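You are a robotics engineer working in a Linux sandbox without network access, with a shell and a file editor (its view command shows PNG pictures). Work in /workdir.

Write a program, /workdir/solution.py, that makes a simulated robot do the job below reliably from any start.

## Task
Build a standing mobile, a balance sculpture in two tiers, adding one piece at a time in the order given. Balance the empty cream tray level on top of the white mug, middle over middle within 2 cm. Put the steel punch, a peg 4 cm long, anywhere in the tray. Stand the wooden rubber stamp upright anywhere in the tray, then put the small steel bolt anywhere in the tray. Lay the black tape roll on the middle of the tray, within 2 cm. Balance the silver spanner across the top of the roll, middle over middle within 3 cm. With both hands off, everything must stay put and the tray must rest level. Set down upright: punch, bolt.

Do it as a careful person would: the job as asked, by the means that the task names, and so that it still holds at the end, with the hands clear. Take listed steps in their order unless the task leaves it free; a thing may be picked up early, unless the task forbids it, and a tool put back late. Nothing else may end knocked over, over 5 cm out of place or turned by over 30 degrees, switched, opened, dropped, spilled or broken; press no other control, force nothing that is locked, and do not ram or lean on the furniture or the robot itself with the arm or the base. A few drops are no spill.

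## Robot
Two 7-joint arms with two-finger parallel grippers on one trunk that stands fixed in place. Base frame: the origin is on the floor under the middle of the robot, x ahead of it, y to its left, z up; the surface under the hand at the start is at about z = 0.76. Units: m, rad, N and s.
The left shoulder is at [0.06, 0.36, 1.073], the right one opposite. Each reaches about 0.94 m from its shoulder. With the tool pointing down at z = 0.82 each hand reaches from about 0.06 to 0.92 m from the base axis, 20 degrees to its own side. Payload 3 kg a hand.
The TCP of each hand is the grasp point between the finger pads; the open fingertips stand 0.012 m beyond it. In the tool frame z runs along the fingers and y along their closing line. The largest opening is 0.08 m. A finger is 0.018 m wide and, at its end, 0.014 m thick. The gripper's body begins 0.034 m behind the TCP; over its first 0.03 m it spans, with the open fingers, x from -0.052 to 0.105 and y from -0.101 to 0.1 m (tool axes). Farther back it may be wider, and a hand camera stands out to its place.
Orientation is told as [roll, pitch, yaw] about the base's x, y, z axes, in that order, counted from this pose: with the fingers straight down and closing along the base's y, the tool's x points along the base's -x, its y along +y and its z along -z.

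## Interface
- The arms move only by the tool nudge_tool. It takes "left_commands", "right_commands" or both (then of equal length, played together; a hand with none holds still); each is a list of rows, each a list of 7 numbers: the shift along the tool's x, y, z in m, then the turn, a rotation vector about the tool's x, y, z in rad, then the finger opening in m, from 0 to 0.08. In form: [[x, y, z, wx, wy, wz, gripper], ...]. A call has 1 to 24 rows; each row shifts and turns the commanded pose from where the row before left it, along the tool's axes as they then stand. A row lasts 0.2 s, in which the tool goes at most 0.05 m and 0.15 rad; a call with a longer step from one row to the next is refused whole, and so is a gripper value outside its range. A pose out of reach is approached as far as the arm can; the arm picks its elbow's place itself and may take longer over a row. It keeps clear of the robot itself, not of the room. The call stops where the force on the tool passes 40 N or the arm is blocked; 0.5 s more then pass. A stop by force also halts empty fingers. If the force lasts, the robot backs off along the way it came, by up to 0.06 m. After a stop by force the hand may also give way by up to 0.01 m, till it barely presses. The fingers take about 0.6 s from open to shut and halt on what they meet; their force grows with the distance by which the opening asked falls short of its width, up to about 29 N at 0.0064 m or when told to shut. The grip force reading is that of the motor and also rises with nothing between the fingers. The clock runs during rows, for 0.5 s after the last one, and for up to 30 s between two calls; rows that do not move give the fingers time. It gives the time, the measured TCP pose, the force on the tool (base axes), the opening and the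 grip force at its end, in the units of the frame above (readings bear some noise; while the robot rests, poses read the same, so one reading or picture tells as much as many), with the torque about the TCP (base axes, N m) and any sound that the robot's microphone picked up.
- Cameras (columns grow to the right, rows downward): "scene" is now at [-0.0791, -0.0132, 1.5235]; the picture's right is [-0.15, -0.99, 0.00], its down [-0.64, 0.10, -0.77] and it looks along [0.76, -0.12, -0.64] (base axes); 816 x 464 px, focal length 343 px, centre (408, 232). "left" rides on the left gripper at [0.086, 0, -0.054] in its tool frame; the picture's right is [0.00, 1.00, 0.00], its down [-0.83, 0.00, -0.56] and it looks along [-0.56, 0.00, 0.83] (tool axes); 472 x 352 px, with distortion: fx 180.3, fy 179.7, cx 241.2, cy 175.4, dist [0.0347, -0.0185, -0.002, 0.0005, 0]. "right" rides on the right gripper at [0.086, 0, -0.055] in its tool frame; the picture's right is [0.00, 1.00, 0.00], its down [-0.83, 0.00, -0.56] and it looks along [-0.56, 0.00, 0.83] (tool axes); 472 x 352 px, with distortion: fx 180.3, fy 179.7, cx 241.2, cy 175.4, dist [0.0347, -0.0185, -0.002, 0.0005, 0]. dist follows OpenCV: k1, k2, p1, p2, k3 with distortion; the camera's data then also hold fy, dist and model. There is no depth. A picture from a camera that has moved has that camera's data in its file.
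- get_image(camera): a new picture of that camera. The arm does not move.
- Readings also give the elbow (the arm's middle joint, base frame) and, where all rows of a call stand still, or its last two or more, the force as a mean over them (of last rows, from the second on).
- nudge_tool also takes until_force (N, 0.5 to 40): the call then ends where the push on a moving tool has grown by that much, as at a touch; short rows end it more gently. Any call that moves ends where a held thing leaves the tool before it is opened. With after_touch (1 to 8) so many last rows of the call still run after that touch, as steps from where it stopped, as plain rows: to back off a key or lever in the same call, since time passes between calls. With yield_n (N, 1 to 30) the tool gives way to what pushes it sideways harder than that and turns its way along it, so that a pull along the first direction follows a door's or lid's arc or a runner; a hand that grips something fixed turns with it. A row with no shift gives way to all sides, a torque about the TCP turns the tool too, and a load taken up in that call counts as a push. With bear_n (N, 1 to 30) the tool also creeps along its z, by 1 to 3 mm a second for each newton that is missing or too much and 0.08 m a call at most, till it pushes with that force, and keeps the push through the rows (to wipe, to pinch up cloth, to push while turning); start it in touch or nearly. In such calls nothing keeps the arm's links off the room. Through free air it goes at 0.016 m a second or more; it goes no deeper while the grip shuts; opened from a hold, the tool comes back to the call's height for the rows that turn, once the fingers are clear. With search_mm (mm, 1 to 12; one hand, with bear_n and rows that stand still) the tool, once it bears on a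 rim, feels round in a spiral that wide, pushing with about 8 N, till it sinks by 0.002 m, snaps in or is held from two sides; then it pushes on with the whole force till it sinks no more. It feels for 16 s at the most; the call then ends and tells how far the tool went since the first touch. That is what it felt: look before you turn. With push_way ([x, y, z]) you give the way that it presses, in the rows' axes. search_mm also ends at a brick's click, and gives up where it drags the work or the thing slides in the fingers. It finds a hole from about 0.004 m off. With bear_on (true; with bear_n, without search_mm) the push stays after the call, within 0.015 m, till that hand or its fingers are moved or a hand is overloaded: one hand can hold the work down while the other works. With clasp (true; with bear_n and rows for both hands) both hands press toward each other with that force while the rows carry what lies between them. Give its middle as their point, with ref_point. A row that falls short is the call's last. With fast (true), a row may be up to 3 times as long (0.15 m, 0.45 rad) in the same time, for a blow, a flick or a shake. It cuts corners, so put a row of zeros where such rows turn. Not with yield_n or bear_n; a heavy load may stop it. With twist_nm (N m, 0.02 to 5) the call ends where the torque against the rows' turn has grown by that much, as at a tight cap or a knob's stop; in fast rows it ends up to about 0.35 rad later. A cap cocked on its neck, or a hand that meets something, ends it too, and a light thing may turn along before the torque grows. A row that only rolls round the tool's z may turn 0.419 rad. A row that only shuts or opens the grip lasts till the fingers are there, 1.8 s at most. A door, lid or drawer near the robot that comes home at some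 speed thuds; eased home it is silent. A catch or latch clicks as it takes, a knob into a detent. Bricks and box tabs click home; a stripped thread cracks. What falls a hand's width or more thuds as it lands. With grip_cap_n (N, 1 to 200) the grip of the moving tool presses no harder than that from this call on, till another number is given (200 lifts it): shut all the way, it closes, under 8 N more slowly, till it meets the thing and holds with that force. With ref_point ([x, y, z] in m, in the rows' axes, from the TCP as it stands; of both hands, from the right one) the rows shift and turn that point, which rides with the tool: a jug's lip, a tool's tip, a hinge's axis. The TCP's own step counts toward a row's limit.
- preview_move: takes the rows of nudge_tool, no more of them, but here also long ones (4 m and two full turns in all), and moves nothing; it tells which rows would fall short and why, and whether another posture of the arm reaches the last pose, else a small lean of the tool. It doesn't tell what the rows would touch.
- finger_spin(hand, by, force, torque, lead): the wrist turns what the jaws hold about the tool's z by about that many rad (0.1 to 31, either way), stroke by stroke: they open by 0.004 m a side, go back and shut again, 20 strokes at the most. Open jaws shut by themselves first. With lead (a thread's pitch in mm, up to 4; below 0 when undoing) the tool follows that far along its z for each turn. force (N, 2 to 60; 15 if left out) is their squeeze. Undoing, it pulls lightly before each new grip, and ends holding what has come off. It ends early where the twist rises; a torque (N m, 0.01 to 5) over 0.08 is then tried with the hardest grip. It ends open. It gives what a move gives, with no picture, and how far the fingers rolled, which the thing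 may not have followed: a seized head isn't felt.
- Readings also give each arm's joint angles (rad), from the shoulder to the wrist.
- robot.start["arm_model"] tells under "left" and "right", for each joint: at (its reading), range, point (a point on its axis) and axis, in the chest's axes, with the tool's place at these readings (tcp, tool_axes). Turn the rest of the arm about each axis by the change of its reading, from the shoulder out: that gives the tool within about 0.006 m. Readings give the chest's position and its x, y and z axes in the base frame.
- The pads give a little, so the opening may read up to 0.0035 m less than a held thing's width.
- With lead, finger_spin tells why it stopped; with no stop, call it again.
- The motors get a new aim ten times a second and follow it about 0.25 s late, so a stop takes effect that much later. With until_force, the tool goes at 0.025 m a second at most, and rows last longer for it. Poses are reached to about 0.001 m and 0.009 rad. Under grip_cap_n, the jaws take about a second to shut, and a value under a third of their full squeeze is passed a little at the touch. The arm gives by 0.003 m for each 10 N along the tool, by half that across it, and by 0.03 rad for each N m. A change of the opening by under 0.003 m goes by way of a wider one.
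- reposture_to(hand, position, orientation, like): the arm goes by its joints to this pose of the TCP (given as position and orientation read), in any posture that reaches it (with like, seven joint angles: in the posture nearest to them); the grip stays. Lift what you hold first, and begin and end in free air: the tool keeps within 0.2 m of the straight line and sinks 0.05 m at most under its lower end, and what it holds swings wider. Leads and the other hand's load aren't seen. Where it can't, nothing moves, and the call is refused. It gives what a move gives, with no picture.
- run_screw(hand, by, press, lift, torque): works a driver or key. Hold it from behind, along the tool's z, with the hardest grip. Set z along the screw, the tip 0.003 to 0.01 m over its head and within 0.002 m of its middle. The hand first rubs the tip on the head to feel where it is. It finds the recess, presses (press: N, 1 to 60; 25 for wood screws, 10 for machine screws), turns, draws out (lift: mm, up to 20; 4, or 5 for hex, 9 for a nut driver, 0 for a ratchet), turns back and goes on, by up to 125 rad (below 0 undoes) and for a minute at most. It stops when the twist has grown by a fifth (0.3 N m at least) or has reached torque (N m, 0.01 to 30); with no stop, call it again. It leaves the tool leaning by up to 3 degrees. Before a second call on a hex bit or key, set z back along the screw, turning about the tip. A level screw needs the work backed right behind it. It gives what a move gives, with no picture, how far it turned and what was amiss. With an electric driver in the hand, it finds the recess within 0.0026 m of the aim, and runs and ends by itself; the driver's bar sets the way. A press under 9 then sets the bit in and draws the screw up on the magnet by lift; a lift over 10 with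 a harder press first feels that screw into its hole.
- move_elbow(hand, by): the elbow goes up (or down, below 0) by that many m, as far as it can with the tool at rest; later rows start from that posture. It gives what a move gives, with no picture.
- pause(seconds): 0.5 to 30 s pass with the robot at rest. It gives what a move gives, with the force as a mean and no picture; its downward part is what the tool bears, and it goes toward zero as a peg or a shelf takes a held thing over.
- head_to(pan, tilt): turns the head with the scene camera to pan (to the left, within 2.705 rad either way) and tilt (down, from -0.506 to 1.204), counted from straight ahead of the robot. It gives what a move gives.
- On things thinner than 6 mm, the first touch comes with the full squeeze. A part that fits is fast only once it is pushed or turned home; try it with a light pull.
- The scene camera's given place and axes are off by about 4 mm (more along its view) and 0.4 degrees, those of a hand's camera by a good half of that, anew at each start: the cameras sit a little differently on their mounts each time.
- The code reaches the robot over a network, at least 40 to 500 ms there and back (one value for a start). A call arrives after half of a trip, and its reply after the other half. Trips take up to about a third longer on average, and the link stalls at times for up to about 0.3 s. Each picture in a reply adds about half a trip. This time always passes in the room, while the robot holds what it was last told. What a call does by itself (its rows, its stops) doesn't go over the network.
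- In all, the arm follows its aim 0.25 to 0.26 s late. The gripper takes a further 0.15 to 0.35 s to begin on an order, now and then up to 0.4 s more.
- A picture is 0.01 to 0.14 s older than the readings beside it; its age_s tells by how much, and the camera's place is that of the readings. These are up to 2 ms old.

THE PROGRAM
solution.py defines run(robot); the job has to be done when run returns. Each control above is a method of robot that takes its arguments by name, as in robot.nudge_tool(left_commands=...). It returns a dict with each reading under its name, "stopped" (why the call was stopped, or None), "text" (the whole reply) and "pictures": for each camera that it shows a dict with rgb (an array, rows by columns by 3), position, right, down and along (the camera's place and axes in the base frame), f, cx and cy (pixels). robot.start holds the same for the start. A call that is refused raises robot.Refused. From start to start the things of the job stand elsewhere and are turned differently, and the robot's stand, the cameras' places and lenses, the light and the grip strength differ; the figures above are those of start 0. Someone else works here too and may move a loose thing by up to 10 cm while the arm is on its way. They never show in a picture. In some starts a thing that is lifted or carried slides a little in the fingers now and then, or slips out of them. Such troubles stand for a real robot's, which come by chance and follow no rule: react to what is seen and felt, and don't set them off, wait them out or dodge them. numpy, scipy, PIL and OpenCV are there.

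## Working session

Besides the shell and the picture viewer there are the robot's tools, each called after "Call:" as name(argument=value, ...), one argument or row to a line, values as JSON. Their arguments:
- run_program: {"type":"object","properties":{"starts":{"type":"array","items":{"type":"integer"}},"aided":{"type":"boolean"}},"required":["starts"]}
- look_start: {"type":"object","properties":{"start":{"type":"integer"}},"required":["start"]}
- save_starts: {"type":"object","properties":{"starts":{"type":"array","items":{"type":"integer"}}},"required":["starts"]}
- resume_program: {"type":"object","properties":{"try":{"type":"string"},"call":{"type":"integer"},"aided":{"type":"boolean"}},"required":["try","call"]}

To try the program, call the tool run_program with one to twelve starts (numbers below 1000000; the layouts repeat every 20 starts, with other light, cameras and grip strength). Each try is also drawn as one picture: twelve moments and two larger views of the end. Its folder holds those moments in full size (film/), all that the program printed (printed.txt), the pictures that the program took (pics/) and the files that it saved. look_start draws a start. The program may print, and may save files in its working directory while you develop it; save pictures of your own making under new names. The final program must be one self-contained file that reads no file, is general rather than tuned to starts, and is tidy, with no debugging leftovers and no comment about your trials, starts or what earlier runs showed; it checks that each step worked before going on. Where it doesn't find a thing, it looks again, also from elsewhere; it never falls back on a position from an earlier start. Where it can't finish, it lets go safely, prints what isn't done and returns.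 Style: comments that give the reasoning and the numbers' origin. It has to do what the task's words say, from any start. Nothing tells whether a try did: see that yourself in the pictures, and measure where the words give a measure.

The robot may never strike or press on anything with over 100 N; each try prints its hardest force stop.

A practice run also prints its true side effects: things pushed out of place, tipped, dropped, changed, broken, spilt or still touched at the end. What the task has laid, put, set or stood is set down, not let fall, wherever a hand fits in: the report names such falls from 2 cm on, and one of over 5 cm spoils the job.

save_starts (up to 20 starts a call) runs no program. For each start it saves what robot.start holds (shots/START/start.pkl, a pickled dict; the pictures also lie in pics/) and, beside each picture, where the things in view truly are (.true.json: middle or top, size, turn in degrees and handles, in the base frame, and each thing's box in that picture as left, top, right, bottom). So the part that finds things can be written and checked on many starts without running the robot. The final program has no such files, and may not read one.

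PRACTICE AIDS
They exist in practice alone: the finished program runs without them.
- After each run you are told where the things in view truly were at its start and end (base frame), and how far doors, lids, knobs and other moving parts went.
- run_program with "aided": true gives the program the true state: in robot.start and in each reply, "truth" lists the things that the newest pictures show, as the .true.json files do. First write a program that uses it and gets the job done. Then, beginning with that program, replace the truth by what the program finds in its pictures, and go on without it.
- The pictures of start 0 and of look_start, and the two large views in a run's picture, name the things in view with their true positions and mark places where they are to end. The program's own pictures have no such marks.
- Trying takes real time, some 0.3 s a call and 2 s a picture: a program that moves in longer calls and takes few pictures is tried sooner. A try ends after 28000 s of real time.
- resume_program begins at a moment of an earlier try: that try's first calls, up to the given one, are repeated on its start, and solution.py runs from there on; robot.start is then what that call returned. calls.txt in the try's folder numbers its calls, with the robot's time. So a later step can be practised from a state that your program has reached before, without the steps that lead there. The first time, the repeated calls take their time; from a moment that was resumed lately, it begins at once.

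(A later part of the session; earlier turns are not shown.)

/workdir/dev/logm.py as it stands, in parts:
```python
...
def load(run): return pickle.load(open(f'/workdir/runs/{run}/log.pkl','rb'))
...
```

View /workdir/start0/pics/000_scene.png

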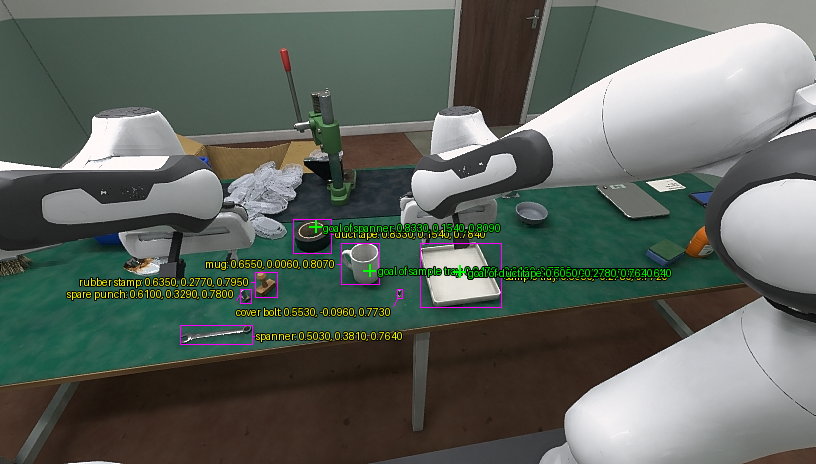

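```bash
cd /workdir && sed -n 1763,2268p solution.py | cut -c1-125 | head -c 29000
```

```text
class Handler(Workplace):
    """Takes things, carries them and sets them down."""

    def sight(self, arm, name, tolerance, light=0.85):
        """Makes sure that a thing under the hand, and its neighbours, are where they were.
        light: the share of the usual score that is asked for in the hand's shade."""
        view, pose = self.look(arm.hand), self.things[name]
        fit = fit_thing(view, name, pose, self.things, 0.002 if name == "tray" and fallen(pose) else 0.008)
        clear = fit.score > light * LOOKS[name].least
        if not (clear and apart(fit.pose, pose) < tolerance) and self.doubt(name, "under the hand"):
            raise Trouble(f"the {name} isn't where it was")
        self.review(view, name)
        if self.unsure:
            raise Trouble(f"something near the {name} isn't where it was")
        return fit.pose if clear else pose

    def grip(self, name, move):
        """Closes in on a thing in three stages, with a look at each: someone may move it."""
        hold, pick, self.begun = move.hold, move.pick, True
        arm = self.travel(move.hand, at_height(pick, hover_height(name, self.things[name])))
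        for last_stage in (False, True):
            self.things[name] = self.sight(arm, name, 0.004 if last_stage else 0.008)
            pick = min(grasps(name, self.things[name], hold, pitch_of(pick)), default=pick,
                       key=lambda tool: np.abs(tool - pick)[:3].sum() + 10 * apart(tool, pick))
            arm.opening, gently = hold.width + hold.play, 1.0 if pick[2, 3] > BENCH_Z + MUG_TOP else 4.0
            if hand_clearance(pick, arm.opening, obstacle_points(neighbours(self.things, name))) < SCANT / 2:
                raise Trouble(f"there is less room round the {name} than it seemed")
            if not last_stage:
                arm.settle(at_height(pick, extent(name, self.things[name])[1] + 0.027), 0.025)
            elif name == "spanner" or (name in PEGS and fallen(self.things[name])):
                arm.settle(shifted(pick, 0.005 * UP), 0.01, until_force=gently)
                arm.skim(pick[2, 3], gently)
            else:
                arm.settle(pick, 0.01, until_force=gently)
        self.sight(arm, name, 0.007, light=0.65)
        arm.set_fingers(0.0)
        if arm.empty() or (abs(arm.gap - hold.width) > 0.004 and hold not in END_HOLDS):
            arm.set_fingers(hold.width + hold.play)
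            raise Blocked(f"the fingers didn't close on the {name} as they should")
        arm.load, arm.held = name, inverse(arm.tool) @ self.things[name]
        return arm

    def take(self, name, move):
        arm = self.grip(name, move)
        arm.rise_to(arm.tool[2, 3] + LIFT[name], 0.01)
        if tray_is_up(self.things) and not raised(name, self.things[name]):
            self.draw_out(arm)
        return arm

    def draw_out(self, arm):
        """A load that reaches under the tray's edge is moved out from there before it goes up."""
        tray = self.things["tray"]
        way, points = unit((arm.tool - tray)[:3, 3] * [1, 1, 0]), transform(arm.tool @ arm.held, RIMS[arm.load])
        length = next(length for length in np.arange(0, 1, 0.01)
                      if not over_or_under(tray, points + length * way, 0.015).any())
        if length:
            arm.go(shifted(arm.tool, length * way), 0.01, until_force=5.0)

    def check_hold(self, arm, regrip):
        """Looks how the load hangs. With regrip, a hold that has lost much is given up. Of
        the tray the camera sees only the wall in the fingers, which tells nothing."""
        name, view = arm.load, self.look(arm.hand)
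        expected = arm.tool @ arm.held
        pose = self.things[name] = expected if name == "tray" else fit_held(view, name, expected, arm.tool)
        arm.held = inverse(arm.tool) @ pose
        if regrip and (expected[2, 3] - pose[2, 3] > 0.006 or pose[:3, 2] @ expected[:3, 2] < np.cos(0.12)):
            raise Trouble(f"the {name} has slid in the fingers")
        return view

    def check_mug(self, arm):
        """The held tray hides the mug from its own hand and from the head, so the free arm looks
        in under it, from its own side. So flat a view places the mug to about 12 mm."""
        mug = self.things["mug"]
        tools = [tool_frame(mug[:3, 3] - 0.33 * heading(yaw) + 0.22 * UP, yaw, -0.55)
                 for yaw in -SIDE[arm.hand] * np.array([1.0, 1.3, 1.6, 1.9])]
        scores = self.space(self.things).rate(arm.hand, tools, WIDE_OPEN)
        if not np.isfinite(scores.max()):
            return
        self.fly(arm, tools[np.argmax(scores)])
        view = self.look(arm.hand)
        self.park(arm.hand)
        # It is within 0.1 m, and the tray has to keep clear of it on the way down.
        poses = [pose for shift in (0.012, 0.1)
                 for pose in poses_near(view, "mug", mug[:3, 3], self.things, shift, RESTS["mug"])]
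        fit = best_fit([view], "mug", poses, self.things)
        if (fit.score < 0.3 or apart(fit.pose, mug) > 0.017) and self.doubt("mug", "from the side"):
            self.things["mug"] = fit.pose

    def carry(self, arm, goals, like=None, regrip=False):
        """Brings the load over the best of goals() and gives the tool pose that sets it down."""
        name = arm.load
        self.check_hold(arm, regrip)
        for _ in range(4):
            best = best_place(name, arm.hand, arm.held, arm.gap, goals(), self.space(self.things, name), like)
            if not best:
                raise Trouble(f"there is no room for the {name} as it is held")
            place = like = best[1]
            self.aim = arm.hand, place
            if apart(place, arm.tool) < 0.008 and np.linalg.norm(turn_between(place, arm.tool)) < 0.12:
                return place
            tools = route(arm, place, without(self.things, name), self.bench)
            arm.rise_to(tools[0, 2, 3], 0.02)
            upward = raised(name, place @ arm.held)
            top = int(np.argmax(tools[:, 2, 3] > tools[-1, 2, 3] - 0.002))
            if upward and name != "tray" and top < 50:      # a last look before it passes over the sculpture
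                arm.follow(tools[:top + 1], 0.025)
                self.check_hold(arm, regrip)
                tools = tools[top:]
            arm.follow(tools, 0.025)
            self.review(self.check_hold(arm, False), name, *(without(self.things, *STEPS) if upward else self.things))
            if upward and name == "tray":
                self.check_mug(self.arms[other_hand(arm.hand)])
            if upward and self.unsure:
                raise Trouble(f"what should carry the {name} isn't as it was")
        raise Trouble(f"the {name} doesn't come to rest over its place")

    def set_down(self, arm, place):
        """Lowers the load till it is felt to touch, lets go, and looks at the result. Gives
        the names of the things that this look confirms."""
        name, z = arm.load, place[2, 3]
        slack = 0.02 if name == "tray" else 0.008       # by which a slide may have gone unseen
        arm.settle(shifted(place, (slack + 0.004) * UP), 0.012)
        # A first touch that comes too early may be noise; a real one comes again at once.
        touched = arm.feel_down(z - 0.01) and (arm.tool[2, 3] < z + 0.004 or arm.feel_down(z - 0.01))
        if not touched or (raised(name, place @ arm.held) and arm.tool[2, 3] > z + slack):
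            arm.rise_to(z + 0.025, 0.01)
            raise Blocked(f"the {name} didn't touch down where it should")
        self.let_go(arm)
        view, expected = self.look(arm.hand), self.things[name]
        if (not self.identify([view], name, RESTS[name]) or apart(self.things[name], expected) > 0.005
                or self.things[name][:3, 2] @ expected[:3, 2] < 0.9):
            self.unsure.add(name)
        return self.review(view, name) | {name}

    def come_down(self, arm):
        """Notes that the load now rests on what is under it. A spanner that falls on the tray's
        wall most likely stands against it, and the hand has to keep above that."""
        name, pose = arm.load, arm.tool @ arm.held
        place = middle(name, pose)
        place[2] = level_under(name, place, without(self.things, name))
        arm.load, self.things[name] = None, frame(place, yaw_of(stance(name, pose))) @ rest_of(name, pose)
        if name == "spanner" and raised(name, pose) and tray_is_up(self.things) and not spanner_on_roll(self.things):
            tray = self.things["tray"]
            if over_or_under(tray, transform(pose, RIMS[name]), 0.0).any():
                touch, outward = min(wall_points(tray), key=lambda wall: np.linalg.norm((wall[0] - place)[:2]))
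                self.things[name] = standing_line(touch, outward, (0.04, 0.0))

    def let_go(self, arm):
        name = arm.load
        self.come_down(arm)
        arm.set_fingers(arm.gap + LET_GO)
        arm.rise_to(extent(name, self.things[name])[1] + 0.03, 0.01)
        arm.opening = WIDE_OPEN
        arm.rise_to(hover_height(name, self.things[name]))

    def transfer(self, name, move, goals):
        arm = self.take(name, move)
        return self.set_down(arm, self.carry(arm, goals, move.place, regrip=True))

    def put_down(self, arm):
        """Frees a hand: its load goes on the nearest free part of the bench, upright if it can."""
        name, pose = arm.load, arm.tool @ arm.held
        others, rest = without(self.things, name), rest_of(name, pose)
        rests = RESTS[name][:2] if name == "spanner" else [np.eye(4), rest]
        for rest, count in itertools.product(rests, (15, 60, 400)):
            goals = free_spots(name, rest, pose[:3, 3], [[arm.hand]], [others], self.bench)[:count]
            if best_place(name, arm.hand, arm.held, arm.gap, goals, self.space(others)):
                return self.set_down(arm, self.carry(arm, lambda: goals))
        raise Impasse(name, "has no place to be put down")

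    def turn_over(self, move):
        """Lets the spanner hang by its ring, and lays it down again with its ends changed round."""
        arm = self.grip("spanner", move)
        start, end = arm.tool, shifted(arm.tool, (move.place - move.pick)[:3, 3])
        arm.set_fingers(0.0, HINGE_SQUEEZE)
        arm.follow(swing(start, end), 0.015)
        arm.held = arm.held @ frame((-0.153, 0, 0.0084), pitch=np.pi)       # about the ring's middle
        self.aim = arm.hand, end
        arm.follow(swing(end, start)[:0:-1], 0.012)
        arm.feel_down(end[2, 3], force=2.0)
        self.let_go(arm)
        self.unsure.add("spanner")

    def topple(self, name):
        """Tips the spanner off its edge, or a peg off its tip, with the shut fingers and toward
        where there is room. The fingertips pass just over the spanner's middle line, and so
        over all of it once it is flat; on a peg they meet the top 5 mm."""
        pose, space, options = self.things[name], self.space(self.things, name, least=SCANT), []
        low, high = extent(name, pose)
        spot = middle(name, pose) + (0.026 if name == "spanner" else high - low + 0.007) * UP
        ways = [pose[:3, 2], -pose[:3, 2]] if name == "spanner" else [heading(yaw) for yaw in TURNS[::2]]
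        around = space.points[space.points[:, 2] > low + 0.005, :2]
        for hand, way, yaw in itertools.product(HANDS, ways, TURNS[::6]):
            tools = [tool_frame(spot + way * length, np.arctan2(way[1], way[0]) + yaw) for length in (-0.028, 0.004)]
            landing = np.linalg.norm(around - (spot + 0.04 * way)[:2], axis=1)
            options.append((space.rate(hand, tools, 0.0).min() + 0.3 * landing.min(initial=0.1), hand, *tools))
        score, hand, start, end = max(options, key=lambda option: option[0])
        if not np.isfinite(score):
            raise Impasse(name, "stands the wrong way up where no hand gets at it")
        arm = self.travel(hand, at_height(start, hover_height(name, pose)))
        self.sight(arm, name, 0.006)
        arm.opening = 0.0
        arm.go(shifted(start, 0.03 * UP))
        arm.go(start, 0.01, until_force=1.0)
        self.unsure.add(name)
        arm.go(end, 0.005, until_force=1.0)


class Job(Handler):
    """Decides each step from where the things are, so it goes on from any mishap."""

    def __init__(self, robot):
        super().__init__(robot)
        self.laid = {}          # name: where the hand set it down in the sculpture
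        self.tray_plan = None   # the pose that the tray is going to have on the mug
        self.stuck = set()      # things in the sculpture that no hand gets at
        self.buried = None      # a piece for which the sculpture is being taken down
        self.tries_to_turn = 5  # after these, the spanner stays on the face that it fell on
        self.taken_down = self.mug_shifted = self.checked = False

    def to_be_turned(self, name, pose):
        return face_down(name, pose) and self.tries_to_turn > 0

    def in_place(self, name):
        """Whether a thing is as the task wants it and was set down there by the hand: what fell
        into place is lifted and set down properly. Half of the task's tolerance is kept in
        reserve, or 3 mm of it where the thing can't be corrected."""
        if name not in self.laid or name in self.unsure:
            return False
        pose, base = self.things[name], self.things[{"tray": "mug", "spanner": "roll"}.get(name, "tray")]
        if not upright(name, pose) or not raised(name, pose) or self.to_be_turned(name, pose):
            return False
        if name in TOLERANCE:
            return apart(pose, base) < (TOLERANCE[name] - 0.003 if name in self.stuck else TOLERANCE[name] / 2)
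        # A small piece that has been nudged may stay, as long as it leaves the roll its place.
        nudge = np.linalg.norm(middle(name, pose) - self.laid[name])
        from_middle = np.linalg.norm(transform(inverse(base) @ pose, RIMS[name])[:, :2], axis=1).min()
        return nudge < 0.01 or (nudge < 0.04 and (from_middle > 0.062 or "roll" in self.laid))

    def to_do(self):
        return list(itertools.dropwhile(self.in_place, STEPS))

    def future(self, name):
        """The things as they will stand when it is this one's turn."""
        things = dict(self.things)
        for earlier in STEPS[:STEPS.index(name)]:
            if not raised(earlier, things[earlier]):
                planned = earlier == "tray" and self.tray_plan is not None
                things[earlier] = self.tray_plan if planned else goals_of(earlier, things)[0].pose
        return things

    def move_aside(self, name):
        """Moves a thing to a free spot from which it can go straight into the sculpture. A
        fallen one is stood up or, if that can't be done where it lies, laid where it can."""
        pose, later = self.things[name], self.future(name)
        if on_edge(name, pose) or not (upright(name, pose) or fallen(pose)):
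            return self.topple(name)
        now, then, goals = self.space(self.things, name), self.space(later, name), goals_of(name, later)
        if self.to_be_turned(name, pose):
            self.tries_to_turn -= 1
            move = turning(pose, now)
            if move:
                return self.turn_over(move)
        tools = np.array([shifted(tool, 0.1 * UP)
                          for goal in goals for tool in grasps(name, goal.pose, HOLDS[name], 0.0)])
        givers = [hand for hand in HANDS if arm_posture(hand, tools)[0].any()]

        def onward(goal):
            if self.to_be_turned(name, goal.pose):
                return turning(goal.pose, now)
            if fallen(goal.pose):
                return direct_move(name, goal.pose, [Goal(frame(middle(name, goal.pose)), True)], now, RIGHTING)
            return direct_move(name, goal.pose, goals, then, UPRIGHT)
        rest, pitches = rest_of(name, pose), UPRIGHT + LEANING
        tight = self.space(self.things, name, least=SCANT)
        if propped(name, pose):
            ways = [(rest, picks(name, pose, tight, pitches + (0.85,), [hold]))
                    for hold in END_HOLDS for rest in RESTS[name][:2]]
        else:
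            ways = [(np.eye(4), picks(name, pose, now, RIGHTING))] if fallen(pose) and name != "spanner" else []
            steep = pitches + (0.85,) * (name not in ("tray", "roll"))
            ways += [(rest, picks(name, pose, now, pitches)),
                     (rest, picks(name, pose, tight, steep, makeshift_holds(name, pose)))]
        for rest, options in ways:
            hands = [{hand for _, hand, _, _ in options}, HANDS if fallen(rest) else givers]
            obstacles, found = [without(self.things, name), without(later, name)], []
            for goal in free_spots(name, rest, pose[:3, 3], hands, obstacles, self.bench)[:200]:
                first = best_move(name, pose, options[:24], [goal], now)
                second = first and onward(goal)
                if second:
                    found.append((min(first.score, second.score) + 0.3 * (first.score + second.score), first, goal))
                if len(found) == 8:
                    break
            if found:
                _, move, goal = max(found, key=lambda entry: entry[0])
                self.laid.pop(name, None)
                return self.transfer(name, move, lambda: [goal])
        raise Impasse(name, "can't be moved from where it is")

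    def move_one_aside(self, names):
        """Moves the first of these things that can be moved; tells whether there was one."""
        for name in names:
            try:
                self.move_aside(name)
                return True
            except Impasse:
                continue
        return False

    def overshadowed(self, name):
        """Whether the tray, once on the mug, will be in the way of a hand that takes this piece."""
        later = self.future(name)
        return apart(later[name], later["mug"]) < 0.27 and not any(
            score > 0.012 for score, *_ in picks(name, later[name], self.space(later, name), UPRIGHT))

    def in_the_way(self, name):
        """The fewest loose things, nearest first, that have to go before a hand gets at a thing."""
        near = sorted((other for other in STEPS if other != name and not raised(other, self.things[other])),
                      key=lambda other: gap_between(self.things, name, other))
        for count in range(len(near) + 1):
            if picks(name, self.things[name], self.space(self.things, name, *near[:count]), UPRIGHT + LEANING):
                return near[:count]
        return []

    def shift_mug(self, name):
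        """Sets the bare mug 4 cm farther from a thing that it hems in; tells whether it did. That
        is done once, and without turning it, so that the mug doesn't end out of its place."""
        mug, others = self.things["mug"], without(self.things, "mug", name)
        if self.mug_shifted or raised("tray", self.things["tray"]) or gap_between(self.things, name, "mug") > 0.1:
            return False
        room = self.bench.room(self.bench.covered_by(others) | self.bench.clutter() | ~self.bench.top)
        places = [shifted(mug, 0.04 * heading(yaw)) for yaw in TURNS]
        goals = [Goal(place, False, -gap_between(self.things | {"mug": place}, name, "mug"))
                 for place in places if self.bench.at(room, transform(place, RIMS["mug"])).min() > 0.01]
        goals = [goal for goal in goals if -goal.cost > gap_between(self.things, name, "mug") + 0.015]
        space = self.space(self.things, "mug")
        move = next(filter(None, (direct_move("mug", mug, [goal], space, UPRIGHT)
                                  for goal in sorted(goals, key=lambda goal: goal.cost))), None)
        if move:
            arm = self.grip("mug", move)
            self.mug_shifted, self.aim = True, (arm.hand, shifted(arm.tool, (move.place - move.pick)[:3, 3]))
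            arm.rise_to(arm.tool[2, 3] + 0.012, 0.01)
            self.set_down(arm, self.aim[1])
        return move is not None

    def clear(self, names):
        """Moves one of these things aside or, failing that, what hems it in; tells whether it did."""
        return (self.move_one_aside(names) or any(self.move_one_aside(self.in_the_way(name)) for name in names)
                or any(map(self.shift_mug, names)))

    def add(self, name):
        """One move toward having this thing in the sculpture. That is entered with upright
        fingers only; what they can't take where it stands is first moved to where they can."""
        pose, space = self.things[name], self.space(self.things, name)
        if self.to_be_turned(name, pose):
            return self.move_one_aside([name])
        move = upright(name, pose) and direct_move(name, pose, goals_of(name, self.things), space, UPRIGHT)
        if not move:
            if not self.clear([name]):
                raise Impasse(name, "can't be moved from where it is")
            return
        if name == "tray":
            self.tray_plan = move.place @ inverse(move.pick) @ pose
            if self.clear(list(filter(self.overshadowed, PIECES))):
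                return
            if not raised(name, pose) and not self.glance("mug") and self.doubt("mug", "from the head"):
                return
        self.laid.pop(name, None)
        arm = self.take(name, move)
        place = self.carry(arm, lambda: goals_of(name, self.things), move.place, regrip=True)
        self.laid[name] = middle(name, place @ arm.held)
        seen = self.set_down(arm, place)
        if name == PIECES[-1]:
            self.unsure |= set(STEPS) - seen

    def dig_out(self, name):
        """Takes the sculpture down, a piece at a time, until a thing under it or in it can be moved."""
        standing = [other for other in STEPS if other != name and raised(other, self.things[other])]
        if not standing:
            self.buried = None
            return
        try:
            if name in self.unsure:
                self.find(name)
            self.move_aside(name)
            self.buried = None
        except Impasse:
            unsure = self.unsure & {name}       # put off, or no other thing could be taken
            self.unsure -= unsure
            try:
                self.move_aside(standing[-1])
            finally:
                self.unsure |= unsure

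    def step(self):
        """Does the next thing that is needed; tells whether the job is done."""
        for arm in self.arms.values():
            if arm.load:
                self.put_down(arm)
        if "tray" in self.unsure:
            self.find("tray")
        if "tray" in self.things and (fallen(self.things["tray"]) or not raised("tray", self.things["tray"])):
            # What was up on a tray that has come down may be anywhere now.
            self.things = {name: pose for name, pose in self.things.items() if name == "tray" or not raised(name, pose)}
            self.unsure &= set(self.things)
            self.laid.clear()
            if fallen(self.things["tray"]):
                self.unsure.clear()
                self.move_aside("tray")
                self.unsure |= set(self.things)
        if len(self.things) < len(SHAPES):
            self.survey()
        for name in LOOKS:
            if name == "mug" and raised("tray", self.things["tray"]):
                self.unsure.discard(name)       # it is where the tray is
            if name in self.unsure and name != self.buried:
                self.find(name)
        if self.buried:
            self.dig_out(self.buried)
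            return False
        to_do = self.to_do()
        if not to_do:
            if self.checked or self.glance("tray", "stamp", "roll", "spanner"):
                return True
            self.checked, self.unsure = True, set(STEPS)
            return False
        # The order is part of the task: what is in the tray before its turn comes out again.
        early = [name for name in to_do[1:] if off_bench(name, self.things[name])]
        if early:
            self.move_aside(early[-1])
        elif not self.move_one_aside(name for name in to_do[1:] if not upright(name, self.things[name])):
            self.add(to_do[0])
        return False

    def note(self, trouble):
        """After a fall or a knock, nothing near the hand can be taken for granted."""
        if not isinstance(trouble, (Dropped, Blocked)) or self.aim is None:
            return
        arm = self.arms[self.aim[0]]
        if isinstance(trouble, Dropped):
            self.unsure.add(arm.load)
            if arm.tool[2, 3] > self.aim[1][2, 3] + 0.015:      # from lower down, it is as good as set down
                self.laid.pop(arm.load, None)
            self.come_down(arm)
        else:
            self.mishaps.append(self.aim)
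        self.unsure |= {name for name, pose in self.things.items() if apart(pose, arm.tool) < 0.13}
        if "tray" in self.things and apart(self.things["tray"], arm.tool) < 0.17:
            self.unsure |= {name for name in STEPS if name in self.things and raised(name, self.things[name])}

    def way_out(self, name):
        """What no hand gets at in the sculpture may do as it is. If not, or if a piece has got
        under the tray's edge, it is worth taking the sculpture down for, once."""
        if len(self.things) < len(SHAPES):
            return False
        pose, tray = self.things[name], self.things["tray"]
        if raised(name, pose) and name not in self.stuck | self.unsure:
            self.stuck.add(name)
            self.laid[name] = middle(name, pose)
            if self.in_place(name):
                return True
            del self.laid[name]
        if self.taken_down or name not in PIECES or not raised("tray", tray) or apart(pose, tray) > 0.25:
            return False
        self.buried, self.taken_down = name, True
        return True

    def work(self):
        """A job without mishaps takes about ten steps, and each mishap two or three more."""
        for _ in range(60):
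            try:
                if self.step():
                    return
            except Impasse as impasse:
                print(f"Stuck: {impasse}.")
                if not self.way_out(impasse.name):
                    return
            except Trouble as trouble:
                print(f"Looking again: {trouble}.")
                self.note(trouble)

    def withdraw(self):
        """Leaves both hands empty and clear, whatever has happened."""
        for hand, arm in self.arms.items():
            for _ in range(3):
                try:
                    if arm.load:
                        arm.feel_down(BENCH_Z, 0.002)
                        self.let_go(arm)
                    self.park(hand)
                    break
                except Dropped:
                    self.come_down(arm)
                except Trouble:
                    continue


def run(robot):
    job = Job(robot)
    try:
        job.work()
    except Exception as error:      # whatever went wrong, the hands still have to let go
        print(f"Stopped by {error!r}.")
    job.withdraw()
    left = job.to_do()
    print(f"Not done: {', '.join(left)}." if left else "The mobile stands.")
```

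```bash
cd /workdir && python - <<'E'
import json,cv2,numpy as np
j=json.load(open('start0/pics/000_scene.json'))
P=np.array(j['position']);R=np.array([j[k] for k in('right','down','along')])
def pr(p):
    c=R@(np.array(p)-P);return np.round([j['cx']+j['f']*c[0]/c[2],j['cy']+j['f']*c[1]/c[2]],1)
a=np.radians(63)
print('axis',pr([.655-.019*np.cos(a),.006-.019*np.sin(a),.76]),'middle with handle',pr([.655,.006,.76]))
im=cv2.imread('start0/pics/000_scene.png').astype(int)[262:281,360:377]
m=(im[...,1]>220)&(im[...,0]<90)&(im[...,2]<90)
print('mark cols',360+np.flatnonzero(m.sum(0)>8),'rows',262+np.flatnonzero(m.sum(1)>8))
E
cmp solution.py runs/041_start219/solution.py && echo "solution.py is the build that ran"
```

```text
axis [370.5 272.7] middle with handle [364.7 271.3]
mark cols [369 370] rows [270 271]
solution.py is the build that ran
```

```bash
cd /workdir && for d in runs/*_start111; do echo "== $d"; grep -E "Looking again|Stuck|Not done|Stopped|mobile stands" $d/printed.txt | cut -c1-200 | tail -8; done
```

```text
== runs/021_start111
Stuck: the bolt can't be found.
```

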